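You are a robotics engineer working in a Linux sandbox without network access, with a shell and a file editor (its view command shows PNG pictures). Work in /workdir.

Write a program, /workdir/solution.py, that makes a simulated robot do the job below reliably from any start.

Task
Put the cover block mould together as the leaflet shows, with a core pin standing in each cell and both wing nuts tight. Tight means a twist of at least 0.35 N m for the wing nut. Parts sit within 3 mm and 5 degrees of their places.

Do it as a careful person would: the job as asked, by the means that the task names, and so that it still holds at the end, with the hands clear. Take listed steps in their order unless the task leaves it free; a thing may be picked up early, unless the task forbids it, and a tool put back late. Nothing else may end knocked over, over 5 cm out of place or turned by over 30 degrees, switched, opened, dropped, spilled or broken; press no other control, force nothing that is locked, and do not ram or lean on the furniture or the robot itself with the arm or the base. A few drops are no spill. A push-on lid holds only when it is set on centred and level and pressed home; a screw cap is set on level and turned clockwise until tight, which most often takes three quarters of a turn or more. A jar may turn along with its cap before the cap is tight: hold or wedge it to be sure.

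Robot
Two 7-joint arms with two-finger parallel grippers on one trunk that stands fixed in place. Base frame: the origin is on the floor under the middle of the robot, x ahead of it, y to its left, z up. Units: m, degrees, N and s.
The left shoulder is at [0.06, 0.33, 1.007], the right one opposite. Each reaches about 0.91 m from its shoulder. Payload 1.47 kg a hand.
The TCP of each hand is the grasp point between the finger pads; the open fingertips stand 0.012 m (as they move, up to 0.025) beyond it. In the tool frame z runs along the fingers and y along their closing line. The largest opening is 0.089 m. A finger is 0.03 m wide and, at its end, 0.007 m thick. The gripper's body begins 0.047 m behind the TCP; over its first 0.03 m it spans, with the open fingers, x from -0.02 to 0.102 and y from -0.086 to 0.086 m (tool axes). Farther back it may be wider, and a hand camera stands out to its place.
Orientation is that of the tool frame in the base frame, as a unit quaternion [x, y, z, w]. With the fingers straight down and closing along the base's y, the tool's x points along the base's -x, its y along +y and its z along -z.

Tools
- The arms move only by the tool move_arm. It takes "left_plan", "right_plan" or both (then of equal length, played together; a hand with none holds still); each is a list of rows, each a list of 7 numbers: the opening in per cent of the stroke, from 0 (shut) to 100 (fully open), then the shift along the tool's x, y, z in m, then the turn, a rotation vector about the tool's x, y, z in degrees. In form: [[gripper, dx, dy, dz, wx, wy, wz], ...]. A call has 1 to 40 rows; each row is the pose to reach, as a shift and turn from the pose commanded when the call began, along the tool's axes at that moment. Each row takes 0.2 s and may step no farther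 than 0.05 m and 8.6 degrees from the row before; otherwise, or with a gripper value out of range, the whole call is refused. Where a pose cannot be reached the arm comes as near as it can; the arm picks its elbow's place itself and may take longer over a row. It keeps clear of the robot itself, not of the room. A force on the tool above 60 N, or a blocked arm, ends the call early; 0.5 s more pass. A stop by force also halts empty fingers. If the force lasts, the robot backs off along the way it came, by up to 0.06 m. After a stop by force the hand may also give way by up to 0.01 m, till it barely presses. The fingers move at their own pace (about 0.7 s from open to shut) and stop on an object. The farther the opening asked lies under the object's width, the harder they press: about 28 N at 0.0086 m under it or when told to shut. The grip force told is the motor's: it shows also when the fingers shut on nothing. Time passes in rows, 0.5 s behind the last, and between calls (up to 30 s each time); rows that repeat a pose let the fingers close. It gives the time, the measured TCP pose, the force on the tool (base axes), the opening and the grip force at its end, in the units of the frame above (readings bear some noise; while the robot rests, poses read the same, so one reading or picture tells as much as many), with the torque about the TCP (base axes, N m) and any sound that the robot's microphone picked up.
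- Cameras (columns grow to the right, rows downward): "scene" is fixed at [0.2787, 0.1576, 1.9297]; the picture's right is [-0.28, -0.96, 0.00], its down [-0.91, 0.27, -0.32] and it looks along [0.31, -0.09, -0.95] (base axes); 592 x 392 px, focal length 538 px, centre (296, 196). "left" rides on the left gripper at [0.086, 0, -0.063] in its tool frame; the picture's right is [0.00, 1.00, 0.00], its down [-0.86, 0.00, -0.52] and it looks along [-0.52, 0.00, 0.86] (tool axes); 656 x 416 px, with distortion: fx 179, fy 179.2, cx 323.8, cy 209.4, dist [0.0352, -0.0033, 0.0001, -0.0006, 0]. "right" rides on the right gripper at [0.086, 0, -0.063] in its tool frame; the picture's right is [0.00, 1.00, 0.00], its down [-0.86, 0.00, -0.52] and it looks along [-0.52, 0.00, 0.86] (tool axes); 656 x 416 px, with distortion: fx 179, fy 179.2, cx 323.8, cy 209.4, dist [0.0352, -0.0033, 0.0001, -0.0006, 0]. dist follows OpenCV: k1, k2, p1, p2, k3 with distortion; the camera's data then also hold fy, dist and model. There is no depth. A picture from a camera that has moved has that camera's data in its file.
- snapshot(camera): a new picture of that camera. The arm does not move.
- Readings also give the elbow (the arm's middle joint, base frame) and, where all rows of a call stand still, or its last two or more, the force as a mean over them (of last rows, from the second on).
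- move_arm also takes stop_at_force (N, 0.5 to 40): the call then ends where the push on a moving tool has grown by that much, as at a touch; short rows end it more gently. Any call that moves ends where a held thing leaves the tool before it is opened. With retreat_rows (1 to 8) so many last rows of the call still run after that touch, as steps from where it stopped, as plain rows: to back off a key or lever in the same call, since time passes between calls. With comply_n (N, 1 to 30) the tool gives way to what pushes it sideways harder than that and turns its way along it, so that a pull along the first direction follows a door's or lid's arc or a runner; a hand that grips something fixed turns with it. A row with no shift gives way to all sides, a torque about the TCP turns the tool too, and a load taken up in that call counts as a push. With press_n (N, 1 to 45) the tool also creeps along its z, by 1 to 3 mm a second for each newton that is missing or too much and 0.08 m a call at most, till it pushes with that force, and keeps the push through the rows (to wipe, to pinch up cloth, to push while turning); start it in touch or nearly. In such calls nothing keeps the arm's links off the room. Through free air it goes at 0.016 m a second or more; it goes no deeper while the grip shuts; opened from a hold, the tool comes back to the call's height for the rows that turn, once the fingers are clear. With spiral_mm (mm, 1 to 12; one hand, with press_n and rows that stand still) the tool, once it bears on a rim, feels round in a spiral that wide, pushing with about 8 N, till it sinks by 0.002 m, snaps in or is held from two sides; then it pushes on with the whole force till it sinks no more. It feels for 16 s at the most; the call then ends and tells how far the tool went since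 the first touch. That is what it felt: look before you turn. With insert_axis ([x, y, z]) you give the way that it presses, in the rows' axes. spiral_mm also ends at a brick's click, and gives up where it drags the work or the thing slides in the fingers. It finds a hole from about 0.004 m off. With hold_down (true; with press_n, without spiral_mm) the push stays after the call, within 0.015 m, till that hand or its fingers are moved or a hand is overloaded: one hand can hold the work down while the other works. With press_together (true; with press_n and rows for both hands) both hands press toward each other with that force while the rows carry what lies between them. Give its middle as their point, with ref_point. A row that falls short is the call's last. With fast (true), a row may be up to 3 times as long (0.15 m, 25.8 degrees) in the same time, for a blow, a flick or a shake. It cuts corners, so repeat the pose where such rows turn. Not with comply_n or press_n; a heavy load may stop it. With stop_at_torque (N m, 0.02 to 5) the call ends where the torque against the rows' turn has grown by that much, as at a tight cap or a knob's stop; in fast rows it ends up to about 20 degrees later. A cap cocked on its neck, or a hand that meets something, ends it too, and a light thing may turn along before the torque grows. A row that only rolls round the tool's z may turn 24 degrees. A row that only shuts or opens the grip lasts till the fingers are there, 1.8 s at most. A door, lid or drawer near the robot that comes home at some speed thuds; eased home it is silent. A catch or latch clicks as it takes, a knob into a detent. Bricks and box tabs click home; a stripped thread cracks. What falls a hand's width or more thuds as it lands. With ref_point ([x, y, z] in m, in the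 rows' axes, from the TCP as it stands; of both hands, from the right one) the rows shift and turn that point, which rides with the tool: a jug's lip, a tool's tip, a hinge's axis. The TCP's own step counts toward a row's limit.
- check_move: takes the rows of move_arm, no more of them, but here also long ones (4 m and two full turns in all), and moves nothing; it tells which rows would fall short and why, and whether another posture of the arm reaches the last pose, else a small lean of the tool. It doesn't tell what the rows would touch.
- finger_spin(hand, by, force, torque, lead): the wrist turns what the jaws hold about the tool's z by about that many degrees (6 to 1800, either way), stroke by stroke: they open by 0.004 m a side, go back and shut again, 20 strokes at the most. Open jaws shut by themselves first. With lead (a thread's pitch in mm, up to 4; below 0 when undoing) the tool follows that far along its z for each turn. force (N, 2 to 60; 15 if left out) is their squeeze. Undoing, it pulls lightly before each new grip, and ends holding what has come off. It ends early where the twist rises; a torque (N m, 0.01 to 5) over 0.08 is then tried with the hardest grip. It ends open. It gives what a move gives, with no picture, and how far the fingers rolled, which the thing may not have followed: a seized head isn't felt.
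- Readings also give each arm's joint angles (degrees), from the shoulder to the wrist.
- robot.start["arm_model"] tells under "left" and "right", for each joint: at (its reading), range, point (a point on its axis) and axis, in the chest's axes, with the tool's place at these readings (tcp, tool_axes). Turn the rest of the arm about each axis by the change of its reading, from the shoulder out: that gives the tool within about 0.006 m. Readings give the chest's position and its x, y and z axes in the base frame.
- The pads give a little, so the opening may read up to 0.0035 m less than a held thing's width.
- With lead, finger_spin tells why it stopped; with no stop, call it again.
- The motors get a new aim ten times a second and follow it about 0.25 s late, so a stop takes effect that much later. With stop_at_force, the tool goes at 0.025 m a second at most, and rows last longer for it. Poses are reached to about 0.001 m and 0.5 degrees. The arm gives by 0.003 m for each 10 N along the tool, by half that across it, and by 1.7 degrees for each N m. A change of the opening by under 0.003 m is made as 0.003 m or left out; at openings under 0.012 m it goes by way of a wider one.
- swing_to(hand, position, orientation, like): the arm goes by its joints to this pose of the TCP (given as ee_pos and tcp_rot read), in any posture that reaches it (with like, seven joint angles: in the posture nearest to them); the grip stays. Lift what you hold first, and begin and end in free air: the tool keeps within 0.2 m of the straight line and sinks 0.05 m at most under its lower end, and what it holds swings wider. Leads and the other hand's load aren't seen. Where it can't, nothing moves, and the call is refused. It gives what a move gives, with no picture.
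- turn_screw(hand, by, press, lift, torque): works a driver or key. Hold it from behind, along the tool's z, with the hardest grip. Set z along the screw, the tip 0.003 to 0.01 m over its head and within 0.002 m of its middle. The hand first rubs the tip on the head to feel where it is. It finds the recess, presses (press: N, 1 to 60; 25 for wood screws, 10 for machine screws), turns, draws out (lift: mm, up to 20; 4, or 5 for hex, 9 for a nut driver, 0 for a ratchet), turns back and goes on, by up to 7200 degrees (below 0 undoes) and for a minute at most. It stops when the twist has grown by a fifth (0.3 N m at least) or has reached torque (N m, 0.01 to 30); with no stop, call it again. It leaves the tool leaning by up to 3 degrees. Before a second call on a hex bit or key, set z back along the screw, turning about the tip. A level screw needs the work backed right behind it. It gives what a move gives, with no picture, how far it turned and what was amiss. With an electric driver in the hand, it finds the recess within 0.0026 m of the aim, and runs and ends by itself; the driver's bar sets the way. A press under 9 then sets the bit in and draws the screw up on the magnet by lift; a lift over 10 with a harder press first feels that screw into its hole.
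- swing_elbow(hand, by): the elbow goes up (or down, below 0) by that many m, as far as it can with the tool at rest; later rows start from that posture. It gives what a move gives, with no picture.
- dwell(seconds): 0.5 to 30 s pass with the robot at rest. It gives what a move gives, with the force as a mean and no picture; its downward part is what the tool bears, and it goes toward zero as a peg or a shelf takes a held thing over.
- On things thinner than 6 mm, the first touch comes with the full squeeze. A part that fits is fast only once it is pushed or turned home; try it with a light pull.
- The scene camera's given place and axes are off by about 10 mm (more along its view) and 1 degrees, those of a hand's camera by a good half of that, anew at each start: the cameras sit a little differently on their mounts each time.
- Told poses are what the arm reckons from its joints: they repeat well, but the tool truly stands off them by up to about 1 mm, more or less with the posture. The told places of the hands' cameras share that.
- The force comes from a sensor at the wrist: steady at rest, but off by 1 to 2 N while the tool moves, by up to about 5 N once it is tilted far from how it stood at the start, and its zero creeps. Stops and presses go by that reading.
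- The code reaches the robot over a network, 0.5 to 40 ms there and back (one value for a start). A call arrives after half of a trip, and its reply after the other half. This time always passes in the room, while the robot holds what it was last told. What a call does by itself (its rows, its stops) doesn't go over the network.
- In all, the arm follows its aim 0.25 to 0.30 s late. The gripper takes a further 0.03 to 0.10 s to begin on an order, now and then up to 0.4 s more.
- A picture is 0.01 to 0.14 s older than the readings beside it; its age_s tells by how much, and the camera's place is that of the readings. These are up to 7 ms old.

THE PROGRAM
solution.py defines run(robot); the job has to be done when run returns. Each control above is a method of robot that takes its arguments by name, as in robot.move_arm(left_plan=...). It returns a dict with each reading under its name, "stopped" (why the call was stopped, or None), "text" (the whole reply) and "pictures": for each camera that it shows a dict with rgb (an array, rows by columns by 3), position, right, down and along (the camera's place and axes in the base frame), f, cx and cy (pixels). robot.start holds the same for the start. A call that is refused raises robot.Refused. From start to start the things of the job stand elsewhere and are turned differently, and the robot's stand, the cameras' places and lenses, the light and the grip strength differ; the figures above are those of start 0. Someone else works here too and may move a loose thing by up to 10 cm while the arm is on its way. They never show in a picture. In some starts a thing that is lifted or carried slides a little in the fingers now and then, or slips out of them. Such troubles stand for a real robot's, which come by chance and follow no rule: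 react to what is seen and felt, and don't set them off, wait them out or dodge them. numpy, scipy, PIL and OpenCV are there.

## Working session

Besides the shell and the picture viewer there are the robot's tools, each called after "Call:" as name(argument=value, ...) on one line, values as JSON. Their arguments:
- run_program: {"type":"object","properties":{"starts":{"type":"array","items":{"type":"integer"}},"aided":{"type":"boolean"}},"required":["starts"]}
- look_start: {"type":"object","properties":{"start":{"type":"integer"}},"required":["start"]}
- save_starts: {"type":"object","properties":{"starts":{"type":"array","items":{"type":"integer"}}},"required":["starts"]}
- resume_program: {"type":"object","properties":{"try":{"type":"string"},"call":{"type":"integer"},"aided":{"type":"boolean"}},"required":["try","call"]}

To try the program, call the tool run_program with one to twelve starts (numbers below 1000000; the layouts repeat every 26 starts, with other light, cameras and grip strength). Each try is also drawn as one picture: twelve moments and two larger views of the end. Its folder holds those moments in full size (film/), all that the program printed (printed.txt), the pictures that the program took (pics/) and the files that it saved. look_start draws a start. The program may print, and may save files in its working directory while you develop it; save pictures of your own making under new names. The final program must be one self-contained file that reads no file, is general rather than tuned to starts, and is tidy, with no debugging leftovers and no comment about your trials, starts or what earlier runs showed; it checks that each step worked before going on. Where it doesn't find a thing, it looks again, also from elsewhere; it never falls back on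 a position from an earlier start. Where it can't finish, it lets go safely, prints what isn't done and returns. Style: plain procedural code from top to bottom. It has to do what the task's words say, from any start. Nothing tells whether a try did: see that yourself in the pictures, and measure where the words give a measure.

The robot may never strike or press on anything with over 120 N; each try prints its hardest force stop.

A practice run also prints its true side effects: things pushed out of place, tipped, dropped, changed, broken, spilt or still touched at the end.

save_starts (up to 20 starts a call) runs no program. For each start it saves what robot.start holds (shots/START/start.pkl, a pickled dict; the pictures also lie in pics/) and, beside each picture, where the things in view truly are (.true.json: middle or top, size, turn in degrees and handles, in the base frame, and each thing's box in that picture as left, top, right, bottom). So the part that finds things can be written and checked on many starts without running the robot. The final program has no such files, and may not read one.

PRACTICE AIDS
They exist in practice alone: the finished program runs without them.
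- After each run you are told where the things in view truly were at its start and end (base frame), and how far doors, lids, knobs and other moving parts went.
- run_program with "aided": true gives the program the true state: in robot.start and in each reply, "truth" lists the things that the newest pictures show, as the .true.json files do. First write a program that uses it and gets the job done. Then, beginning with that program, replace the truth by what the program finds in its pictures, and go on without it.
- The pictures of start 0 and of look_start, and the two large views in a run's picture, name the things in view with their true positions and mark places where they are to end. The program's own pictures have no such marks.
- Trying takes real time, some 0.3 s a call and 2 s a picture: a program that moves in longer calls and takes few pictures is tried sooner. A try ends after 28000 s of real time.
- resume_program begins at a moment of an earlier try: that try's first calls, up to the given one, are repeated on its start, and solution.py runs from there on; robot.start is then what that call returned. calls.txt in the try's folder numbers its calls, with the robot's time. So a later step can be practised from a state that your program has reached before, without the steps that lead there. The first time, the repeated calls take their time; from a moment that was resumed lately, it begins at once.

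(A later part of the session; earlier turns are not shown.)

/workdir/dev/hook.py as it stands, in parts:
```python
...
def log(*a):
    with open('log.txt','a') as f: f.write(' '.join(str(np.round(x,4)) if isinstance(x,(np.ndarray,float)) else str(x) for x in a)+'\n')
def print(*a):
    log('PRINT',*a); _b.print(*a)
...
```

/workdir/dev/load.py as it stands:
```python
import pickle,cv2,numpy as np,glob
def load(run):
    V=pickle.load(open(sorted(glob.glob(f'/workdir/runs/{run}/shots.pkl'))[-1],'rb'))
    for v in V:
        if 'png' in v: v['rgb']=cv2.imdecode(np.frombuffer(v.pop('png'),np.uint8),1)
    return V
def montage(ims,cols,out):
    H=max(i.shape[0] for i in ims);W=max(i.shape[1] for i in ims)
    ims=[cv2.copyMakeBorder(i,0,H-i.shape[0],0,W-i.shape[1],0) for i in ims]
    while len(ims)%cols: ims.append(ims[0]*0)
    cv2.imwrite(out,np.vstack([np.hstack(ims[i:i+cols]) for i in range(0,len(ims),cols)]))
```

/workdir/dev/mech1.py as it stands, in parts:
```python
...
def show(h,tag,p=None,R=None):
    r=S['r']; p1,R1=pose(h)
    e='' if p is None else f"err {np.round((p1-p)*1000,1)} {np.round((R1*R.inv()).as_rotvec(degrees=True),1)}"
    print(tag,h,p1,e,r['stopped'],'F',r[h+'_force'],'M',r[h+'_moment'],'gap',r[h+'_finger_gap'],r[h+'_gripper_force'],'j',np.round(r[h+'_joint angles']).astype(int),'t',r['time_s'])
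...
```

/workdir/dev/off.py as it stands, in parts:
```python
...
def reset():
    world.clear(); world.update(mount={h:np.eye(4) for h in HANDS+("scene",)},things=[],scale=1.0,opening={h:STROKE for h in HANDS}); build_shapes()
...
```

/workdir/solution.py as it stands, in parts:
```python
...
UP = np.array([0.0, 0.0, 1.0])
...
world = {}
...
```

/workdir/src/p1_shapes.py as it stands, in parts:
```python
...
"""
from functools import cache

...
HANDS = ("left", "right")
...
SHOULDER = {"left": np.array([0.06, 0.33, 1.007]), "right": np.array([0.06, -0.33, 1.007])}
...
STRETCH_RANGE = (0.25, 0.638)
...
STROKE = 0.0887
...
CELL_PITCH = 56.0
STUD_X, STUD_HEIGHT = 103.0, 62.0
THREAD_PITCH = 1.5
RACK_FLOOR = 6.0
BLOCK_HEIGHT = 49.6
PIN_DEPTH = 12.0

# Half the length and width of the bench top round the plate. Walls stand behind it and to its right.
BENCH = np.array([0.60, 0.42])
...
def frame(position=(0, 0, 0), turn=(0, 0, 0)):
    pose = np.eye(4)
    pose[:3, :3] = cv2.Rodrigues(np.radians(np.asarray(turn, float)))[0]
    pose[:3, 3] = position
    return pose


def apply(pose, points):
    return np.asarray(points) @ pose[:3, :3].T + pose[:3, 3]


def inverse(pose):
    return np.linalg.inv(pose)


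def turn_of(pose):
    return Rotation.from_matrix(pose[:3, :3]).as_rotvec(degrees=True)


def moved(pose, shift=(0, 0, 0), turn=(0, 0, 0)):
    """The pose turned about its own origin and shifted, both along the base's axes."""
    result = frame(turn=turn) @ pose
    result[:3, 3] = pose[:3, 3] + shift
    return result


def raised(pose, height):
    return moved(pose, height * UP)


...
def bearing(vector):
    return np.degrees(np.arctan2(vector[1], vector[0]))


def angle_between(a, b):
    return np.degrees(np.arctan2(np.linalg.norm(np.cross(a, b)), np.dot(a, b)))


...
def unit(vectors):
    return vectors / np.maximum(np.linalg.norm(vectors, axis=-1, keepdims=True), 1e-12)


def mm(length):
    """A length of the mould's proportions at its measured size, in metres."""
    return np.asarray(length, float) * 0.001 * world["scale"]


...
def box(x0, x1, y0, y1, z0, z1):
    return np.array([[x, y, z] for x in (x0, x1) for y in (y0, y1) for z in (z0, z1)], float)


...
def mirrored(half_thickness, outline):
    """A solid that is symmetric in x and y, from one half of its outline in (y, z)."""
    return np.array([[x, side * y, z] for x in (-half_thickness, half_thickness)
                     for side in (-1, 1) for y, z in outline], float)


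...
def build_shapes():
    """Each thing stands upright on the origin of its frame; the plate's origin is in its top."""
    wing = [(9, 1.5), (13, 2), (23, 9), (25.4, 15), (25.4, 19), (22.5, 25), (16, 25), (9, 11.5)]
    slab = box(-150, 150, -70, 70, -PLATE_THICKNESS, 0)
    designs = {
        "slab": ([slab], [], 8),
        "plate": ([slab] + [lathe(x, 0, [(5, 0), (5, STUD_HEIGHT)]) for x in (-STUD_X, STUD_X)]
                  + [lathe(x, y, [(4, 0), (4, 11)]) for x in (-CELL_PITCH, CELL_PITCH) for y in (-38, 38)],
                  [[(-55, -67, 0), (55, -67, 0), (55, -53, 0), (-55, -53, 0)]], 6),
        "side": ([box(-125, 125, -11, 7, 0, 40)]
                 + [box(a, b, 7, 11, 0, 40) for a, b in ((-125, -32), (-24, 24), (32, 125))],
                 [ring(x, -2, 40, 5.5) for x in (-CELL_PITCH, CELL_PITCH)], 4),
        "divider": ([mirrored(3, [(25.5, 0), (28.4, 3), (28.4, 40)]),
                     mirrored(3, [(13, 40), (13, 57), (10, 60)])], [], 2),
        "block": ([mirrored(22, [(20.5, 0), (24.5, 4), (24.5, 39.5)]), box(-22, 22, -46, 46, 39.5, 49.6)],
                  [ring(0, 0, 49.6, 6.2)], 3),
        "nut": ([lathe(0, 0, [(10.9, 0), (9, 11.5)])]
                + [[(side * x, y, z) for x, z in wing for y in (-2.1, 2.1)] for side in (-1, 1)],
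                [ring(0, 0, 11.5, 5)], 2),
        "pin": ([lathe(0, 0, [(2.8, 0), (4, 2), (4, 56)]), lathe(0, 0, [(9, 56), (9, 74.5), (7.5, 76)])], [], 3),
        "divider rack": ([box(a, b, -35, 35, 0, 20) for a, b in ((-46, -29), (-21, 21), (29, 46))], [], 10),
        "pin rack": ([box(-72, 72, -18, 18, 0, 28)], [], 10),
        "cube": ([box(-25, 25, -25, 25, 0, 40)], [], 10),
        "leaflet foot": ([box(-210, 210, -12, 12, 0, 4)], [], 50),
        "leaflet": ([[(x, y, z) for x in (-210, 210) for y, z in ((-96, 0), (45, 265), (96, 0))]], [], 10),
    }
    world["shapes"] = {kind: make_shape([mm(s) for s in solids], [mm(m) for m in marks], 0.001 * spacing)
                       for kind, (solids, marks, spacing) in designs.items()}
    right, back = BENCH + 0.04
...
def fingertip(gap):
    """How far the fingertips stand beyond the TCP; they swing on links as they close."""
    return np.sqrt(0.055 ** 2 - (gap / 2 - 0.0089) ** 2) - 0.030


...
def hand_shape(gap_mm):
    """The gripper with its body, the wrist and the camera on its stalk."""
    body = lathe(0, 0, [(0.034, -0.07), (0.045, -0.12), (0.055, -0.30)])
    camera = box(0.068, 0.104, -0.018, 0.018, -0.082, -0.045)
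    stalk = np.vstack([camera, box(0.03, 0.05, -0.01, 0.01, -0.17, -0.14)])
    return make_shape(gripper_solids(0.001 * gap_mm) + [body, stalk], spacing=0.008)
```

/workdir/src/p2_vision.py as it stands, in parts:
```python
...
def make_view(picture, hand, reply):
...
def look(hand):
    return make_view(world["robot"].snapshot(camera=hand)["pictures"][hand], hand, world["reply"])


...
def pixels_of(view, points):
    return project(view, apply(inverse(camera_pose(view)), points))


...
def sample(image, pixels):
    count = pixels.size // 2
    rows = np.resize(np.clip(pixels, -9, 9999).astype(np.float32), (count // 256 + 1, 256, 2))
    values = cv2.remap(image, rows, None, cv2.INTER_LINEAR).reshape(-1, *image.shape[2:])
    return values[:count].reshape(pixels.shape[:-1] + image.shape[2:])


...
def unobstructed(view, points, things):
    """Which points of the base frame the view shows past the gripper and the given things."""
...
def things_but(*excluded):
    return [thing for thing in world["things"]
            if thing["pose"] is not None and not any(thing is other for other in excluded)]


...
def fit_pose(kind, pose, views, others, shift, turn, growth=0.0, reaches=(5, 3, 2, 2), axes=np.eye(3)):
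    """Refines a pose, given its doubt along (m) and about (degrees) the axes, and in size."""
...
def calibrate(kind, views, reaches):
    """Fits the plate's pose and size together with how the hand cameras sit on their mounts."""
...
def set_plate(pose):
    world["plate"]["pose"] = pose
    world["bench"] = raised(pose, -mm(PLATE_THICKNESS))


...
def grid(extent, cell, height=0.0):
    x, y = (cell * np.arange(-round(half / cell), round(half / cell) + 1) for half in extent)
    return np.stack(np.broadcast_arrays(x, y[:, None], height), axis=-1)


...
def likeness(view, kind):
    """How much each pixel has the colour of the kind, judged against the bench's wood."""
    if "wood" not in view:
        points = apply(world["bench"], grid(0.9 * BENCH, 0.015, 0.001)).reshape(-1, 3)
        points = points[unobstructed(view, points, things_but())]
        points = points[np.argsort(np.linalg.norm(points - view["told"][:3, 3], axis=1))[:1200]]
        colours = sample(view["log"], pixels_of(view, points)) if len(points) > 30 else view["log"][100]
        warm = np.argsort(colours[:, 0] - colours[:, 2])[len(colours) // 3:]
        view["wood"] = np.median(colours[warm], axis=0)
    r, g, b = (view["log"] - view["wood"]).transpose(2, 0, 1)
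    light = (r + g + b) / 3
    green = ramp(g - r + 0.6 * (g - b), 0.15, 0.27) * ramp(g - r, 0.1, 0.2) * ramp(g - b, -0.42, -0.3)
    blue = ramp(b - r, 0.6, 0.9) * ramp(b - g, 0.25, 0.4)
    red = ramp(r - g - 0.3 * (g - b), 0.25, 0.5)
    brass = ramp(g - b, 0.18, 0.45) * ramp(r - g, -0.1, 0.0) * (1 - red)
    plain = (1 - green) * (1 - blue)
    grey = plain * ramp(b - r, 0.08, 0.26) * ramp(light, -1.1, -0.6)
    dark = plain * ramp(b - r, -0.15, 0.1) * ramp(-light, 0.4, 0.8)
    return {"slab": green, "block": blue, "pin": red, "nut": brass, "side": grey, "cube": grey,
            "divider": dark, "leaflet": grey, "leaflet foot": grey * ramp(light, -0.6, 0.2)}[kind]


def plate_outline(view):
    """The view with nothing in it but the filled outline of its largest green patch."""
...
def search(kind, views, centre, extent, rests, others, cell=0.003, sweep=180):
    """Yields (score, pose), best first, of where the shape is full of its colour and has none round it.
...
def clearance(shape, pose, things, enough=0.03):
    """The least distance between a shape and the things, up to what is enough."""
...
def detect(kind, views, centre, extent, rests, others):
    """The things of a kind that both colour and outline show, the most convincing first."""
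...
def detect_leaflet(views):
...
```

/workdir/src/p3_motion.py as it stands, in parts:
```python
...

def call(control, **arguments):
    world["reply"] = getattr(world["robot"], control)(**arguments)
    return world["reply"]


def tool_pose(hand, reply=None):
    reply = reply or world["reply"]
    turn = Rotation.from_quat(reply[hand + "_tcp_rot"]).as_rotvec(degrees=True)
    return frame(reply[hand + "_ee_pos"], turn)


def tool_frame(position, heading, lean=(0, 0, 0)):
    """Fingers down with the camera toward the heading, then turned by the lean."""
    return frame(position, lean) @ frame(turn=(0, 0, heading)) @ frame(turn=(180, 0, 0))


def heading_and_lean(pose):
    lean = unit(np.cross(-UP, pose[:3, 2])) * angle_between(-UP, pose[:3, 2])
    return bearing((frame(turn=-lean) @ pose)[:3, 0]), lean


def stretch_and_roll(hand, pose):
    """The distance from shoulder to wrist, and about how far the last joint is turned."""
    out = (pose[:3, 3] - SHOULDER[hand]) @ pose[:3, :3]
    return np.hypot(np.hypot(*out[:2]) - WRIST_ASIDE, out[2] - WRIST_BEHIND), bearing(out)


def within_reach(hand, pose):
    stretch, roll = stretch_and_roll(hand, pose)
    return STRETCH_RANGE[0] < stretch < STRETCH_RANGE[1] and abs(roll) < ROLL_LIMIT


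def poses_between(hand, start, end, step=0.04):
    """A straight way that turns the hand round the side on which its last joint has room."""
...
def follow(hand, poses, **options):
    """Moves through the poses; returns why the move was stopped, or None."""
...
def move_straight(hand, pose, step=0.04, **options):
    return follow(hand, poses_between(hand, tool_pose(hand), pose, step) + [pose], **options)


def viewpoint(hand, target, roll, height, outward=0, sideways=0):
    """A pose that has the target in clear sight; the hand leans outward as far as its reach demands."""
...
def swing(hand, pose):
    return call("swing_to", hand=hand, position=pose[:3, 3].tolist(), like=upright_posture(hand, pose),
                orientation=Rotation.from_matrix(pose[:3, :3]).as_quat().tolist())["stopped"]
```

```bash
cd /workdir && sed -n '17,24p;55,58p;90,93p' runs/006_start25/log.txt | sed 's/ j \[.*//' | cut -c1-220; cat > tmp/t9.py <<'E'
exec(open('/workdir/dev/off.py').read())
reset(); t=time.time(); h=hand_shape(50); print(time.time()-t,len(h['points']),{k:len(s['points']) for k,s in world['shapes'].items()})
T=[dict(kind=k,pose=np.eye(4)) for k in ('plate',)]
for k in ('plate','side','leaflet','walls','hand'):
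    t=time.time(); c=[clearance(h,tool_frame((0,-.1,.06),0),[dict(kind=k,pose=np.eye(4))]) for i in range(20)]; print(k,c[0],(time.time()-t)/20)
t=time.time(); [stretch_and_roll('left',np.eye(4)) for i in range(1000)]; print(time.time()-t)
t=time.time(); [raised(np.eye(4),.1) for i in range(1000)]; print(time.time()-t)
t=time.time(); [angle_between(UP,UP) for i in range(1000)]; print(time.time()-t)
E
python3 tmp/t9.py
```

```text
grip left [0.5568 0.1598 0.7792]  None F [1.7, -1.6, 0.0] M [0.01, 0.01, -0.08] gap 0.0229 28.4
rel left [0.5567 0.1602 0.7792]  None F [0.7, -1.9, 0.9] M [-0.03, 0.15, -0.09] gap 0.0229 27.8
go left [0.5569 0.1603 0.8802] err [-0.1  0.3  0.3] [-0.1 -0.2 -0.1] None F [0.0, 0.2, -7.8] M [-0.03, 0.0, 0.0] gap 0.0229 27.9
   held {'name': 'mould side', 'centre': [0.557, 0.16, 0.861], 'size': [0.259, 0.023, 0.041], 'yaw': 16.0, 'tilt': 1, 'foot_top_z': [0.839, 0.882]}
go left [ 0.5946 -0.0288  0.8849] err [-0.2  0.1 -0.9] [0.1 0.1 0.3] None F [0.1, 0.2, -7.9] M [-0.03, 0.01, 0.0] gap 0.0229 28.0
go left [ 0.5951 -0.0288  0.8121] err [ 0.3  0.1 -0.1] [ 0.1  0.2 -0.2] None F [0.3, -0.1, -8.0] M [0.01, 0.04, 0.0] gap 0.0229 27.7
   over {'name': 'mould side', 'centre': [0.595, -0.028, 0.793], 'size': [0.259, 0.023, 0.041], 'yaw': -94.0, 'tilt': 1, 'foot_top_z': [0.772, 0.814]} [0.0002 0.0009 0.0374]
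go left [ 0.5944 -0.0301  0.812 ] err [-0.5 -0.4 -0.1] [ 0.1  0.2 -0.2] None F [0.2, 0.0, -7.8] M [-0.01, 0.03, 0.0] gap 0.0229 27.6
rel right [ 0.5583 -0.2458  0.8127]  None F [0.0, -0.9, 0.5] M [-0.04, 0.1, 0.02] gap 0.0063 27.1
go right [ 0.5579 -0.2462  0.9128] err [-0.1 -0.2  0.1] [ 0.1 -0.3  0.1] None F [0.1, 0.1, -1.3] M [-0.01, 0.01, 0.01] gap 0.0063 27.6
   held {'name': 'divider plate', 'centre': [0.558, -0.246, 0.877], 'size': [0.006, 0.059, 0.062], 'yaw': -94.0, 'tilt': 1, 'foot_top_z': [0.845, 0.908]}
go right [ 0.6341 -0.0021  0.9114] err [ 0.2  0.3 -0.9] [-0.1 -0.1 -0.2] None F [0.1, 0.0, -1.0] M [0.0, 0.02, 0.0] gap 0.0063 27.3
rel right [ 0.5316 -0.437   0.7899]  None F [-0.8, 0.4, 0.6] M [-0.03, -0.07, 0.01] gap 0.0456 28.0
go right [ 0.532  -0.4357  0.8887] err [ 0.   0.3 -0.5] [-0.2 -0.1  0.1] None F [0.3, 0.2, -4.0] M [-0.02, 0.05, 0.0] gap 0.0456 27.8
   held {'name': 'end block', 'centre': [0.533, -0.435, 0.864], 'size': [0.046, 0.095, 0.052], 'yaw': -55.0, 'tilt': 0, 'foot_top_z': [0.838, 0.89]}
go right [ 0.6258 -0.138   0.8974] err [ 0.7 -0.2  0.9] [0. 0. 0.] None F [0.1, 0.1, -4.0] M [-0.01, 0.02, -0.01] gap 0.0456 28.1
0.015948057174682617 1412 {'slab': 240, 'plate': 1184, 'side': 732, 'divider': 334, 'block': 438, 'nut': 400, 'pin': 608, 'divider rack': 164, 'pin rack': 92, 'cube': 64, 'leaflet foot': 48, 'leaflet': 284, 'walls': 48}
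plate 0.03 0.0004233241081237793
side 0.03 0.00022794008255004882
leaflet -0.008322766227630132 0.00020469427108764647
walls 0.03 0.00029895305633544924
hand 0.0254850039955093 0.0010310053825378419
0.007007122039794922
0.009660959243774414
0.019204378128051758
```

```bash
cd /workdir && python3 - <<'E'
import re
p='src/p1_shapes.py'; s=open(p).read()
s=s.replace('''        "divider rack":''','''        "divider pair": ([solid + [x, 0, RACK_FLOOR] for x in (-RACK_SLOT_X, RACK_SLOT_X)
                          for solid in (mirrored(3, [(28.4, 14), (28.4, 40)]), tab)], [], 2),
        "divider rack":''')
s=s.replace('''        "divider": ([mirrored(3, [(25.5, 0), (28.4, 3), (28.4, 40)]),
                     mirrored(3, [(13, 40), (13, 57), (10, 60)])], [], 2),''','''        "divider": ([mirrored(3, [(25.5, 0), (28.4, 3), (28.4, 40)]), tab], [], 2),''')
s=s.replace('''    slab = box(''','''    tab = mirrored(3, [(13, 40), (13, 57), (10, 60)])
    slab = box(''')
s=s.replace('RACK_FLOOR = 6.0','RACK_FLOOR, RACK_SLOT_X = 6.0, 25.0')
s=s.replace('''# Half the length and width''','''# The leaflet's steps in order: each part's places on the plate as (x, y, z, heading).
PLACES = {
    "side": [(0, 36, 0, 180), (0, -36, 0, 0)],
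    "divider": [(-CELL_PITCH / 2, 0, 0, 0), (CELL_PITCH / 2, 0, 0, 0)],
    "block": [(-STUD_X, 0, 0, 0), (STUD_X, 0, 0, 0)],
    "nut": [(-STUD_X, 0, BLOCK_HEIGHT, 0), (STUD_X, 0, BLOCK_HEIGHT, 0)],
    "pin": [(-CELL_PITCH, 0, -PIN_DEPTH, 0), (0, 0, -PIN_DEPTH, 0), (CELL_PITCH, 0, -PIN_DEPTH, 0)],
}
# How far above its place a part first meets the mould, and the turn after which it looks the same.
ENTRY = {"side": 12.0, "divider": 40.0, "block": STUD_HEIGHT, "nut": STUD_HEIGHT - BLOCK_HEIGHT, "pin": PIN_DEPTH}
SYMMETRY = {"side": 360, "divider": 180, "block": 180, "nut": 180, "pin": 30}

# Where a part can be held: the camera's heading on the part, the width between the pads,
# the point held, and how far the fingertips reach beyond that point.
WING_SPAN = 50.8
HOLDS = {
    "side": [(0, 22, (0, 0, 26), 12)],
    "divider": [(90, 6, (0, 0, 50), 9), (0, 26, (0, 0, 52), 7)],
    "block": [(90, 44, (0, y, 35), 12) for y in (0, -18, 18)],
    "nut": [(90, WING_SPAN, (0, 0, 17), 10), (0, 4.2, (-19, 0, 20), 5), (0, 4.2, (19, 0, 20), 5)],
    "pin": [(heading, 18, (0, 0, 66), 9) for heading in range(0, 180, 30)],
}
HOVER = 0.06

# Half the length and width''')
open(p,'w').write(s)

p='src/p2_vision.py'; s=open(p).read()
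s=s.replace('''            "divider": dark, "leaflet": grey,''','''            "divider": dark, "divider pair": dark, "leaflet": grey,''')
s+='''

def colour_share(kind, pose, views, others):
    """How much of what the views show of a pose has the kind's colour."""
    points = apply(pose, np.vstack([(solid + solid.mean(axis=0)) / 2 for solid in world["shapes"][kind]["solids"]]))
    colours = np.concatenate([sample(likeness(view, kind), pixels_of(view, points))[unobstructed(view, points, others)]
                              for view in views])
    return colours.sum() / max(len(colours), 1)


def recognise(part, pose, views, shift, turn, axes=np.eye(3)):
    """The part's pose near the given one, or None if the views do not show it there."""
    kind, others = part["kind"], things_but(part)
    pose, support = fit_pose(kind, pose, views, others, shift, turn, reaches=(8, 5, 3, 2, 2), axes=axes)
    colour = colour_share(kind, pose, views, others)
    log("   recognise", kind, support, colour, pose)  # dev
    return pose if support > 0.3 and colour > 0.3 else None
'''
open(p,'w').write(s)

s=open('src/p3_motion.py').read()
s=s.replace('''def call(control, **arguments):
    world["reply"] = getattr(world["robot"], control)(**arguments)
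    return world["reply"]
''','''def call(control, **arguments):
    """Works one of the robot's controls and keeps track of the part in the hand."""
    reply = world["reply"] = getattr(world["robot"], control)(**arguments)
    part = world["held"]
    if part:
        part["pose"] = tool_pose(part["hand"]) @ part["in hand"]
        if "left the tool" in (reply["stopped"] or "") or not holds_width(part["hand"], part["width"]):
            world["held"] = None
            lose(part, "slipped out of the fingers")
    return reply


def lose(part, why):
    part["last seen"], part["pose"] = part["pose"], None
    raise RuntimeError(f"a {part['kind']} {why}")


def holds_width(hand, width):
    return abs(world["reply"][hand + "_finger_gap"] - width) < 0.003
''')
s+='''

def set_opening(hand, gap):
    world["opening"][hand] = min(gap, STROKE)
    follow(hand, [tool_pose(hand)])


def obstacles(hand, things):
    other_hand = HANDS[1 - HANDS.index(hand)]
    return things + [{"kind": "walls", "pose": world["bench"]}, {"kind": "hand", "pose": tool_pose(other_hand)}]


def room_on_way(hand, poses, enough):
    """The least distance of the hand, and of the part in it, from everything else."""
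    part = world["held"]
    things = obstacles(hand, things_but(part))
    shape = hand_shape(round(1000 * world["reply"][hand + "_finger_gap"]))
    for pose in poses:
        enough = clearance(shape, pose, things, enough)
        if part:
            enough = clearance(world["shapes"][part["kind"]], pose @ part["in hand"], things, enough)
    return enough


def drawn_back(hand, pose, height, pull):
    """The pose lifted to at least a height and drawn toward the shoulder, farther if the reach demands."""
    inward = unit((SHOULDER[hand] - pose[:3, 3]) * [1, 1, 0])
    spare = (SHOULDER[hand] - pose[:3, 3]) @ inward - 0.3
    pose = moved(pose, max(height - pose[2, 3], 0) * UP + np.clip(spare, 0, pull) * inward)
    while stretch_and_roll(hand, pose)[0] > STRETCH_RANGE[1] + 0.004:
        pose = moved(pose, 0.004 * inward)
    return pose


def travel(hand, end):
    """Goes to a pose in free air by the lowest way that keeps clear of everything known."""
    start = tool_pose(hand)
    needed = min(room_on_way(hand, [start, end], 0.03) - 0.003, 0.022)
    low, high = sorted((start[2, 3], end[2, 3]))
    heights = [low] + [min(high + lift, world["bench"][2, 3] + 0.42) for lift in (0, 0.03, 0.06, 0.1, 0.16, 0.26)]
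    for pull, height in sorted(((pull, height) for pull in (0, 0.05, 0.12, 0.22) for height in heights), key=sum):
        corners = [start, drawn_back(hand, start, height, pull), drawn_back(hand, end, height, pull), end]
        legs = [poses_between(hand, a, b, 0.015) for a, b in zip(corners, corners[1:]) if not np.allclose(a, b)]
        if all(room_on_way(hand, [pose], 0.03) >= needed for leg in legs for pose in leg):
            break
    else:
        raise RuntimeError(f"the {hand} hand has no clear way")
    for leg in legs:
        for stage in np.array_split(leg, len(leg) // 12 + 1):
            if swing(hand, stage[-1]):
                raise RuntimeError(f"the {hand} hand was stopped on its way")


def park(hand):
    """Draws a hand back to its shoulder, out of the other's way."""
    place = SHOULDER[hand] * [0, 1.09, 0] + [0.30, 0, 1.07]
    if np.linalg.norm(tool_pose(hand)[:3, 3] - place) > 0.02:
        roll = np.clip(stretch_and_roll(hand, tool_pose(hand))[1], -100, 100)
        travel(hand, tool_frame(place, bearing(place - SHOULDER[hand]) + roll))


def use(hand):
    park(HANDS[1 - HANDS.index(hand)])


def lower(hand, pose, force):
    """Goes slowly to a pose, or until a touch; returns how far above the pose the hand ended."""
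    move_straight(hand, pose, 0.004, stop_at_force=force)
    return tool_pose(hand)[2, 3] - pose[2, 3]


def rise(hand, height):
    move_straight(hand, raised(tool_pose(hand), height), 0.02)


def settle(hand, pose):
    """Goes to a pose close by, and once more if it was missed."""
    for _ in range(2):
        miss = inverse(pose) @ tool_pose(hand)
        if np.linalg.norm(miss[:3, 3]) > 0.0007 or np.linalg.norm(turn_of(miss)) > 0.4:
            move_straight(hand, pose, 0.015)
'''
open('src/p3_motion.py','w').write(s)
E
cat > src/p4_survey.py <<'E'

# ---------------------------------------------------------------- finding the things

def look_at(hand, target, roll, height, outward=0, sideways=0):
    """A list with a view of the target, from higher up if need be; empty if the hand cannot get there.

    Roll and sideways lean are given for the left hand and mirrored for the right one.
    """
    mirror = 1 if hand == "left" else -1
    use(hand)
    if world["opening"][hand] < STROKE:
        set_opening(hand, STROKE)
    for extra in (0, 0.05, 0.1, 0.15):
        pose = viewpoint(hand, target, mirror * roll, height + extra, outward, mirror * sideways)
        if within_reach(hand, pose) and room_on_way(hand, [pose], 0.03) >= 0.03:
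            try:
                travel(hand, pose)
            except (RuntimeError, world["robot"].Refused):
                continue
            return [look(hand)]
    return []


def look_over_bench(hand, turn=0):
    """Views of the half of the bench on the hand's side."""
    mirror = -1 if hand == "left" else 1
    spots = ((0.14, 0.10, 120), (0.10, -0.18, 100), (0.38, -0.15, 80), (0.28, 0, 140), (0.38, 0.12, 100))
    return [view for x, y, roll in spots
            for view in look_at(hand, apply(world["plate"]["pose"], (mirror * x, y, 0)), roll - turn, 0.22)]


def look_closely(pose):
    """Views of a spot on the bench from three sides."""
    target = np.append(pose[:2, 3], world["plate"]["pose"][2, 3])
    hand = min(HANDS, key=lambda hand: np.linalg.norm(target - SHOULDER[hand]))
    return [view for roll in (130, 20, -100) for view in look_at(hand, target, roll, 0.16)]


def find_plate(views):
    """Places the plate roughly, from views that are not calibrated yet."""
    world.update(scale=1.0, mount={name: np.eye(4) for name in HANDS + ("scene",)},
                 bench=frame((0.65, 0, 0.74), (0, 0, -90)))
    world["plate"]["pose"] = None
    build_shapes()
    for hand in HANDS:
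        park(hand)
    views.append(look("scene"))
    levels = [frame((0, 0, z)) for z in (-0.005, 0.015, 0.035)]
    for score, pose in search("slab", views, world["bench"], BENCH + 0.1, levels, [], cell=0.008):
        set_plate(pose if pose[1, 0] < 0 else moved(pose, turn=180 * UP))
        return score > 0.3
    return False


def survey():
    """Calibrates the hand cameras on the plate, and returns their views of the whole bench."""
    start = world["robot"].start
    first_views = [make_view(picture, name, start) for name, picture in start["pictures"].items()]
    angles = ((-135, 0.20, 0, 0), (-90, 0.14, 25, 0), (-35, 0.14, 5, -20),
              (20, 0.15, 20, 0), (80, 0.12, 0, 0), (135, 0.16, 10, 15))
    for attempt in range(3):
        if not find_plate(first_views):
            world["plate"]["pose"] = None
            for hand in HANDS:
                first_views += look_at(hand, SHOULDER[hand] * [0, 0.4, 0] + [0.6, 0, 0.75], 130 - 60 * attempt, 0.3)
            continue
        plate_views, bench_views = [], []
        for hand in HANDS:
            plate_views += [view for angle in angles for view in look_at(hand, world["plate"]["pose"][:3, 3], *angle)]
            bench_views += look_over_bench(hand)
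        calibrate("slab", [plate_outline(view) for view in plate_views], (40, 30, 20, 12, 8, 5, 3))
        calibrate("plate", plate_views, (3, 3, 2, 1.5))
        support = calibrate("plate", plate_views + bench_views, (2, 1.5))
        log("calibrated", support, world["scale"], world["plate"]["pose"])  # dev
        if support > 0.55:
            return plate_views + bench_views
        first_views += plate_views
    raise RuntimeError("the base plate was not found")


def parts_of(kind):
    return [thing for thing in world["things"] if thing["kind"] == kind]


def level_on_bench(position, heading):
    return frame([*position[:2], world["bench"][2, 3]], heading * UP)


def rests_of(kind):
    """The ways in which a part may rest on the bench: upright first, then fallen over."""
    upright = frame(mm((0, 0, RACK_FLOOR if kind in ("divider", "pin") else 0)))
    return [upright]


def take_stock(kind, views, centre, extent, rests):
    """Gives the parts of a kind whose place is unknown the places that the views show."""
    lost = [part for part in parts_of(kind) if part["pose"] is None]
    for part, found in zip(lost, detect(kind, views, centre, extent, rests, things_but()) if lost else []):
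        part["pose"] = found["pose"]
        log("   found", kind, part["pose"])  # dev


def find_dividers(views):
    for pair in detect("divider pair", views, world["bench"], 0.92 * BENCH, [np.eye(4)], things_but())[:1]:
        world["things"].append({"kind": "divider rack", "pose": pair["pose"]})
        for divider, x in zip(parts_of("divider"), (-RACK_SLOT_X, RACK_SLOT_X)):
            divider["pose"] = pair["pose"] @ frame(mm((x, 0, RACK_FLOOR)))
            log("   found", "divider", divider["pose"])  # dev


def add_pin_rack():
    feet = np.array([pin["pose"][:3, 3] for pin in parts_of("pin") if pin["pose"] is not None])
    if len(feet) == len(PLACES["pin"]):
        row = np.linalg.svd(feet - feet.mean(axis=0))[2][0]
        world["things"].append({"kind": "pin rack", "pose": level_on_bench(feet.mean(axis=0), bearing(row))})


def find_things(views):
    world["things"] += detect_leaflet(views)
    world["things"] += [{"kind": kind, "pose": None, "last seen": None, "place": None}
                        for kind, places in PLACES.items() for _ in places]
    for kind in ("block", "side", "nut", "pin"):
        take_stock(kind, views, world["bench"], 0.92 * BENCH, rests_of(kind)[:1])
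    add_pin_rack()
    find_dividers(views)
    world["things"] += detect("cube", views, world["bench"], 0.92 * BENCH, [np.eye(4)], things_but())[:3]


def find_again(part):
    """Looks for a part where it was last seen, then all over the bench, then closely at what is most like it."""
    kind = part["kind"]

    def look_near(pose):
        if part["pose"] is None:
            take_stock(kind, look_closely(pose), level_on_bench(pose[:3, 3], 0), (0.24, 0.24), rests_of(kind))

    if part["last seen"] is not None:
        look_near(part["last seen"])
    for turn in (0, 200):
        if part["pose"] is None:
            views = [view for hand in HANDS for view in look_over_bench(hand, turn)]
            take_stock(kind, views, world["bench"], 0.95 * BENCH, rests_of(kind))
            likely = [pose for _, pose in search(kind, views, world["bench"], 0.95 * BENCH, rests_of(kind), things_but())]
            for pose in likely[:2]:
                look_near(pose)
    if part["pose"] is None:
        raise RuntimeError(f"a {kind} was not found")
E
cat > src/p5_plan.py <<'E'

# ---------------------------------------------------------------- choosing hand and grip

def grips(part):
    """Yields the ways to take a part, each with the tool's pose in the part's frame and on the bench.

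    A grip may be askew: the closing pads then turn the part square to them, about the point held.
    """
    for number, (heading, width, point, beyond) in enumerate(HOLDS[part["kind"]]):
        self_squaring = part["kind"] in ("side", "block", "nut") and width != WING_SPAN
        skews = [(0, 0, 0)] + self_squaring * [(0, 0, -20), (0, 0, 20), (-10, 0, 0), (10, 0, 0)]
        for flip, pitch, skew in product((0, 180), range(-70, 71, 7), skews):
            square = tool_frame(mm(point), heading + flip)
            pitched = frame(turn=(0, pitch, 0)) @ frame((0, 0, mm(beyond) - fingertip(mm(width))))
            grasp = part["pose"] @ square @ frame(turn=skew) @ pitched
            if abs(grasp[2, 1]) > 0.3:
                continue
            squared = grasp @ inverse(square @ pitched)
            lowest = apply(grasp, hand_shape(round(1000 * mm(width)))["corners"])[:, 2].min()
            too_low = max(world["bench"][2, 3] + 0.003 - lowest, 0)
            grasp = raised(grasp, too_low)
            for slack in (0.010, 0.005) if too_low < 0.008 else ():
                yield {"grasp": grasp, "squared": squared, "on part": inverse(squared) @ grasp, "width": mm(width),
                       "gap": min(mm(width) + 2 * slack + 0.0007 * np.abs(skew).max(), STROKE),
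                       "straight": number == 0 and pitch == 0,
                       "cost": 50 * any(skew) + 3000 * too_low + 25 * (number > 0 and part["kind"] != "pin")}


def strain(hand, pose, height):
    """What it costs to lean and roll the hand for a pose; infinite if it, or the way down to it, is out of reach."""
    lean = np.degrees(np.arccos(np.clip(-pose[2, 2], -1, 1)))
    if lean > 66 or not (within_reach(hand, pose) and within_reach(hand, raised(pose, height))):
        return np.inf
    return lean + abs(stretch_and_roll(hand, pose)[1]) / 30


def crowding(shape, pose, height, things):
    """What it costs to bring a shape straight down to a pose, close by other things."""
    room = 0.009
    for above in np.arange(0, height + 0.01, 0.02):
        room = clearance(shape, raised(pose, above), things, room)
        if room < 0.0025:
            return np.inf
    return 8000 * (0.009 - room)


def plan_move(part, ways, targets, height, others):
    """The cheapest of the ways (hand, grip) to carry the part to one of the target poses, or None."""
    options = [(grip["cost"] + strain(hand, grip["grasp"], HOVER) + strain(hand, target @ grip["on part"], height),
                number, target) for number, (hand, grip) in enumerate(ways) for target in targets]
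    best, least, taking = None, np.inf, {}
    for cost, number, target in sorted(options, key=lambda option: option[0]):
        if cost >= least:
            break
        hand, grip = ways[number]
        things = obstacles(hand, others)
        if number not in taking:
            taking[number] = crowding(hand_shape(round(1000 * grip["gap"])), grip["grasp"], HOVER, things + [part])
        cost += taking[number]
        if cost < least:
            cost += crowding(hand_shape(round(1000 * release_gap(grip["width"]))), target @ grip["on part"], height, things)
        if cost < least:
            best, least = {"hand": hand, "grip": grip, "target": target, "cost": cost}, cost
    return best


def release_gap(width):
    return width + 0.012


def ways_to_take(part, others):
    shape = world["shapes"][part["kind"]]
    room = clearance(shape, part["pose"], others, 0.003) - 0.001
    ways = [(hand, grip) for grip in grips(part) for hand in HANDS if strain(hand, grip["grasp"], HOVER) < np.inf]
    return [(hand, grip) for hand, grip in ways if clearance(shape, grip["squared"], others, 0.003) > room]


def place_pose(place):
    return world["plate"]["pose"] @ frame(mm(place[:3]), place[3] * UP)


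def plan_fitting(part, place, others):
    """A move straight to the part's place in the mould. A nut has to be held by its wing tips, from above."""
    kind = part["kind"]
    ways = [(hand, grip) for hand, grip in ways_to_take(part, others) if kind != "nut" or grip["straight"]]
    targets = [place_pose(place) @ frame(turn=turn * UP) for turn in range(0, 360, 30 if kind == "nut" else SYMMETRY[kind])]
    return plan_move(part, ways, targets, mm(ENTRY[kind]) + 0.03, others)


def free_spots(shape, near, others):
    """Yields, for spots on the bench from the nearest outward, the upright poses there with room all round."""
    spots = apply(world["bench"], grid(BENCH - 0.15, 0.04)).reshape(-1, 3)
    stretch = np.array([np.linalg.norm((spots - SHOULDER[hand])[:, :2], axis=1) for hand in HANDS]).min(axis=0)
    detour = sum(np.linalg.norm(spots - point, axis=1) for point in near) + 3 * np.maximum(stretch - 0.58, 0)
    for spot in spots[np.argsort(detour)]:
        poses = [frame(spot, heading * UP) for heading in range(0, 360, 30)]
        poses = [pose for pose in poses if clearance(shape, pose, others, 0.05) > 0.04]
        if poses:
            yield poses


def plan_stopover(part, place, others):
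    """A move to a free spot on the bench from which the part can then be fitted, by either hand."""
    ways, goal = ways_to_take(part, others), place_pose(place)[:3, 3]
    fitter = min(HANDS, key=lambda hand: np.linalg.norm(goal - SHOULDER[hand]))
    spots = (poses for poses in free_spots(world["shapes"][part["kind"]], [part["pose"][:3, 3], goal], others)
             if np.linalg.norm(poses[0][:2, 3] - SHOULDER[fitter][:2]) < 0.66)
    for poses in islice(spots, 80 if ways else 0):
        move = plan_move(part, ways, poses, HOVER, others)
        onward = move and plan_fitting(dict(part, pose=move["target"]), place, others)
        if onward and onward["cost"] < 60:
            return move
    return None
E
cat > src/p6_job.py <<'E'

# ---------------------------------------------------------------- handling the parts

def take(part, hand, grip):
    """Looks whether the part is still in its place, grips it and lifts it."""
    use(hand)
    set_opening(hand, grip["gap"])
    travel(hand, raised(grip["grasp"], HOVER))
    planned = part["pose"]
    seen = recognise(part, planned, [look(hand)], (0.003, 0.003, 0), (0, 0, 0 if part["kind"] == "pin" else 4))
    if seen is None:
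        lose(part, "is no longer where it was")
    part["pose"] = seen
    grasp = seen @ inverse(planned) @ grip["grasp"]
    settle(hand, raised(grasp, HOVER - 0.01))
    if lower(hand, grasp, 8) > 0.004:
        lose(part, "could not be reached")
    settle(hand, grasp)
    set_opening(hand, 0)
    if not holds_width(hand, grip["width"]):
        set_opening(hand, grip["gap"])
        lose(part, "was not gripped")
    miss = apply(inverse(tool_pose(hand)), grasp[:3, 3]) * [1, 0, 1]
    part.update({"hand": hand, "width": grip["width"], "in hand": frame(miss) @ inverse(grip["on part"])})
    world["held"] = part
    rise(hand, HOVER)


def check_grip(part, view):
    """Measures how the part sits between the pads, in which it may have slid."""
    tool = tool_pose(part["hand"])
    seen = recognise(part, part["pose"], [view], (0.003, 0.0003, 0.003), (0.3, 4, 0.3), tool[:3, :3])
    if seen is not None:
        log("   in hand change", np.round((inverse(tool) @ seen - part["in hand"])[:3, 3] * 1000, 1), turn_of(inverse(tool) @ seen @ inverse(part["in hand"])).round(1))  # dev
        part["pose"], part["in hand"] = seen, inverse(tool) @ seen


def carrying(part, pose, height=0.0):
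    """The tool's pose that has the held part at a height over a pose."""
    return raised(pose, height) @ inverse(part["in hand"])


def release(part):
    world["held"] = None
    set_opening(part["hand"], release_gap(part["width"]))


def set_down(part, pose):
    hand = part["hand"]
    travel(hand, carrying(part, pose, 0.04))
    check_grip(part, look(hand))
    settle(hand, carrying(part, pose, 0.025))
    lower(hand, carrying(part, pose, -0.004), 5)
    release(part)
    part["pose"] = pose
    rise(hand, HOVER)


def aim(part, target):
    """Brings the held part over its place; returns that place as the hand's own camera sees it from there."""
    hand, plate, entry = part["hand"], world["plate"], mm(ENTRY[part["kind"]])
    settle(hand, carrying(part, target, entry + 0.015))
    view = look(hand)
    check_grip(part, view)
    seen, support = fit_pose("plate", plate["pose"], [view], things_but(plate), (0.001, 0.001, 0), (0, 0, 0.3), reaches=(3, 2))
    log("   plate", support, np.round((seen @ inverse(plate["pose"]) @ target - target)[:3, 3] * 1000, 1), turn_of(seen @ inverse(plate["pose"])).round(2))  # dev
    target = seen @ inverse(plate["pose"]) @ target
    settle(hand, carrying(part, target, entry + 0.006))
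    return target


def insert(part, target):
    """Lowers the held part into its place, feeling for the way in where it meets a rim."""
    hand, entry = part["hand"], mm(ENTRY[part["kind"]])
    travel(hand, carrying(part, target, entry + 0.03))
    for _ in range(4):
        seen = aim(part, target)
        home = carrying(part, seen, -0.003)
        short = lower(hand, home, 10)
        log("   short", round(short * 1000 - 3, 1))  # dev
        if short > 0.0065:
            follow(hand, [tool_pose(hand)] * 3, press_n=10, spiral_mm=4, insert_axis=(-UP @ home[:3, :3]).tolist())
            short = lower(hand, raised(tool_pose(hand), home[2, 3] - tool_pose(hand)[2, 3]), 8)
            log("   short after spiral", round(short * 1000 - 3, 1))  # dev
        if short < 0.0065:
            release(part)
            part["pose"] = target
            rise(hand, HOVER)
            return
        rise(hand, entry + 0.018 - short)
    raise RuntimeError(f"a {part['kind']} did not go in")


def twist(hand, angle, step, advance=0.0, **options):
    """Rolls the hand about its own axis, clockwise from above; returns why it was stopped, or None."""
    count = int(np.ceil(abs(angle) / step))
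    start = tool_pose(hand)
    return follow(hand, [start @ frame((0, 0, advance * k / count), (0, 0, angle * k / count))
                         for k in range(1, count + 1)], **options)


def tighten(hand):
    """Turns the held nut on in small steps; true once it resists with well over the twist asked for."""
    firm = 0
    for _ in range(16):
        twist(hand, 3, 3)
        firm += world["reply"][hand + "_moment"][2] > TIGHT_TWIST
        if firm == 2:
            return True
    return False


def screw_on(nut, place):
    """Sets the held nut on its stud and turns it down by half turns until it is tight."""
    hand, lead = nut["hand"], mm(THREAD_PITCH) / 2
    stud = place_pose(place)[:3, 3]
    heading = bearing(stud - SHOULDER[hand]) + 110
    target = frame(stud, bearing((tool_frame(stud, heading) @ nut["in hand"])[:3, 0]) * UP)
    travel(hand, carrying(nut, target, mm(ENTRY["nut"]) + 0.03))
    target = aim(nut, target)
    short = lower(hand, carrying(nut, target, mm(ENTRY["nut"]) - 0.006), 5)
    log("   nut short", round(short * 1000 - 6, 1))  # dev
    grasp = tool_frame([*target[:2, 3], tool_pose(hand)[2, 3]], heading)
    for stroke in range(26):
        tight = twist(hand, 180, 12, lead, stop_at_torque=0.25) and tighten(hand)
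        release(nut)
        if tight:
            nut["pose"] = frame(stud, bearing(tool_pose(hand)[:3, 1]) * UP)
            log("   tight after", stroke + 1, (grasp[2, 3] - carrying(nut, target)[2, 3]) * 1000)  # dev
            rise(hand, HOVER)
            return
        twist(hand, -180, 22.5)
        grasp = tool_frame(grasp[:3, 3] - lead * UP, heading_and_lean(tool_pose(hand))[0])
        grasp[2, 3] = max(grasp[2, 3], carrying(nut, target)[2, 3] - 0.001)
        settle(hand, grasp)
        set_opening(hand, 0)
        if not holds_width(hand, nut["width"]):
            release(nut)
            lose(nut, "did not stay on its stud")
    release(nut)
    raise RuntimeError("a nut did not come tight")


def sits_in_place(part, views):
    seen = recognise(part, part["pose"], views, (0.002, 0.002, 0.002), (2, 2, 0 if part["kind"] == "pin" else 2))
    if seen is None:
        return False
    off = inverse(part["pose"]) @ seen
    log("   sits", (off[:3, 3] * 1000).round(1), turn_of(off).round(1))  # dev
    return np.linalg.norm(off[:3, 3]) < 0.003 and np.linalg.norm(turn_of(off)) < 5


def recover():
    """Gets the hands up and free after a setback; what they still hold is laid on a free spot."""
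    for hand in HANDS:
        if tool_pose(hand)[2, 3] < world["bench"][2, 3] + 0.13:
            rise(hand, HOVER)
        part = world["held"]
        if part and part["hand"] == hand:
            spots = free_spots(world["shapes"][part["kind"]], [part["pose"][:3, 3]], things_but(part))
            poses = (pose for poses in spots for pose in poses if strain(hand, carrying(part, pose), HOVER) < np.inf)
            for pose in islice(poses, 1):
                set_down(part, pose)


def work_on(kind, places):
    """Fits one loose part of a kind, or else moves it to where it can be fitted from."""
    loose = [part for part in parts_of(kind) if part["place"] is None]
    for part in loose:
        if part["pose"] is None:
            find_again(part)
    distances = [[np.sum((place_pose(place) - part["pose"])[:3, 3] ** 2) for part in loose] for place in places]
    part, place = loose[linear_sum_assignment(distances)[1][0]], places[0]
    move = plan_fitting(part, place, things_but(part))
    stopover = None if move and move["cost"] < 100 else plan_stopover(part, place, things_but(part))
    log("PLAN", kind, place, *[m and (m["hand"], round(m["cost"]), round(m["grip"]["gap"], 3), heading_and_lean(m["grip"]["grasp"])[1].round(), m["target"][:3, 3].round(3)) for m in (move, stopover)])  # dev
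    if stopover:
        take(part, stopover["hand"], stopover["grip"])
        set_down(part, stopover["target"])
        return
    if not move:
        lose(part, "lies where it cannot be gripped")
    take(part, move["hand"], move["grip"])
    if kind == "nut":
        screw_on(part, place)
    else:
        insert(part, move["target"])
    log("SITS", sits_in_place(part, [look(move["hand"])]))  # dev
    part["place"] = place


def open_places(kind):
    return [place for place in PLACES[kind] if place not in [part["place"] for part in parts_of(kind)]]


def fit_all(kind):
    for _ in range(6 * len(PLACES[kind])):
        try:
            work_on(kind, open_places(kind))
        except (RuntimeError, world["robot"].Refused) as setback:
            print("Setback:", setback)
            recover()
        if not open_places(kind):
            return
    raise RuntimeError(f"too many setbacks with the {kind}s")


def run(robot):
    plate = {"kind": "plate", "pose": None}
    world.update(robot=robot, reply=robot.start, held=None, plate=plate, things=[plate],
                 opening={hand: STROKE for hand in HANDS})
    try:
        find_things(survey())
        for kind in PLACES:
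            fit_all(kind)
    except (RuntimeError, robot.Refused) as failure:
        print("Stopped:", failure)
    for hand in HANDS:
        park(hand)
    undone = [f"{len(open_places(kind))} x {kind}" for kind in PLACES if open_places(kind)]
    print("Not fitted: " + ", ".join(undone) if undone else "The mould is put together.")
E
sed -i 's/^from functools import cache/from functools import cache\nfrom itertools import islice, product/; s/^HOVER = 0.06/HOVER = 0.06\nTIGHT_TWIST = 0.55/' src/p1_shapes.py
cat > build.sh <<'E'
#!/bin/bash
# build.sh dev|final
cd /workdir
if [ "$1" = final ]; then cat src/p*.py | grep -v '# dev$' > solution.py; else cat src/p*.py dev/hook.py > solution.py; fi
python3 -m py_compile solution.py && wc -l solution.py
E
chmod +x build.sh; ./build.sh dev; head -5 tmp/truth.txt | cut -c1-300; python3 -c "
import json
d=json.load(open('shots/0/pics/000_scene.true.json'))
for t in d['things'][:4]: print(t)"
```

```text
1347 solution.py
START 0 cam [0.2787 0.1576 1.9297] [ 0.3099 -0.0911 -0.9464] 538.5 (392, 592, 3) L [0.3614, 0.1518, 1.1129] [-0.002, 1.0, 0.0, -0.001] R [0.2627, -0.5423, 1.0909] [0.0, 1.0, 0.0, 0.0] 179.0 179.0
    core pin [0.695, -0.148, 0.779] [0.017, 0.017, 0.07] -86.0 0 [0.744, 0.814]
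    core pin [0.698, -0.194, 0.779] [0.017, 0.017, 0.07] -86.0 0 [0.744, 0.814]
    core pin [0.701, -0.24, 0.779] [0.017, 0.017, 0.07] -86.0 0 [0.744, 0.814]
    divider plate [0.595, -0.158, 0.772] [0.006, 0.052, 0.055] -86.0 0 [0.744, 0.799]
{'name': 'mould side', 'centre': [0.647, 0.254, 0.757], 'size': [0.231, 0.02, 0.037], 'yaw': -13.0, 'tilt': 0, 'foot_top_z': [0.738, 0.775], 'box': [201, 176, 212, 278]}
{'name': 'divider plate', 'centre': [0.595, -0.158, 0.772], 'size': [0.006, 0.052, 0.055], 'yaw': -86.0, 'tilt': 0, 'foot_top_z': [0.744, 0.799], 'box': [378, 185, 391, 210]}
{'name': 'end block', 'centre': [0.756, 0.151, 0.761], 'size': [0.041, 0.085, 0.046], 'yaw': -119.0, 'tilt': 0, 'foot_top_z': [0.738, 0.784], 'box': [224, 149, 250, 187]}
{'name': 'mould side', 'centre': [0.674, 0.443, 0.757], 'size': [0.231, 0.02, 0.037], 'yaw': -160.0, 'tilt': 0, 'foot_top_z': [0.738, 0.775], 'box': [91, 194, 154, 282]}
```

```bash
cd /workdir && python3 - <<'E'
p='src/p3_motion.py'; s=open(p).read()
old=s[s.index('def park(hand):'):s.index('def use(hand):')]
new='''def park(hand):
    """Draws a hand back to its shoulder, out of the other's way."""
    place = SHOULDER[hand] * [0, 1.09, 0] + [0.30, 0, 1.07]
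    if np.linalg.norm(tool_pose(hand)[:3, 3] - place) > 0.02:
        rolls = (np.clip(stretch_and_roll(hand, tool_pose(hand))[1], -100, 100), 0, 90, -90)
        poses = [tool_frame(place, bearing(place - SHOULDER[hand]) + roll) for roll in rolls]
        travel(hand, max(poses, key=lambda pose: room_on_way(hand, [pose], 0.03)))


'''
open(p,'w').write(s.replace(old,new))
E
./build.sh dev
```

```text
1348 solution.py
```

Call:
run_program(starts=[25], aided=true)

```text
start 25: the program ran to its end; ended at 795 s after 507 calls; force stops 0; side effects: none; picture: runs/014_start25/film.png
truly, at the start (base frame, m): mould side middle [0.557, 0.16, 0.76], turned 16.0 degrees; divider plate middle [0.558, -0.246, 0.777], turned -94.0 degrees; end block middle [0.516, 0.383, 0.765], turned -159.0 degrees; mould side middle [0.695, 0.247, 0.76], turned -6.0 degrees; divider plate middle [0.555, -0.298, 0.777], turned -94.0 degrees; end block middle [0.532, -0.436, 0.765], turned -55.0 degrees; core pin middle [0.658, -0.247, 0.785], turned -94.0 degrees; core pin middle [0.655, -0.298, 0.785], turned -94.0 degrees; core pin middle [0.652, -0.35, 0.785], turned -94.0 degrees; wing nut middle [0.655, 0.333, 0.752], turned 171.0 degrees; wing nut middle [0.423, -0.09, 0.752], turned 121.0 degrees
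truly, at the end (base frame, m): mould side middle [0.669, -0.034, 0.777], turned 87.0 degrees; divider plate middle [0.634, -0.002, 0.787], turned -94.0 degrees; end block middle [0.516, 0.383, 0.765], turned -159.0 degrees; mould side middle [0.594, -0.029, 0.777], turned -94.0 degrees; divider plate middle [0.33, -0.467, 0.743], turned -37.0 degrees; end block middle [0.532, -0.436, 0.765], turned -55.0 degrees; core pin middle [0.658, -0.247, 0.785], turned -94.0 degrees; core pin middle [0.655, -0.298, 0.785], turned -94.0 degrees; core pin middle [0.652, -0.35, 0.785], turned -94.0 degrees; wing nut middle [0.655, 0.333, 0.752], turned 171.0 degrees; wing nut middle [0.423, -0.09, 0.752], turned 121.0 degrees
Setback: the left hand has no clear way
Setback: a side is no longer where it was
Setback: a divider slipped out of the fingers
Setback: a divider lies where it cannot be gripped
Setback: a divider was not gripped
Setback: a divider lies where it cannot be gripped
Setback: a divider lies where it cannot be gripped
Setback: a divider lies where it cannot be gripped
Setback: a divider lies where it cannot be gripped
Setback: a divider was not gripped
Setback: a divider lies where it cannot be gripped
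Setback: a divider was not gripped
Stopped: too many setbacks with the dividers
Not fitted: 1 x divider, 2 x block, 2 x nut, 3 x pin
```

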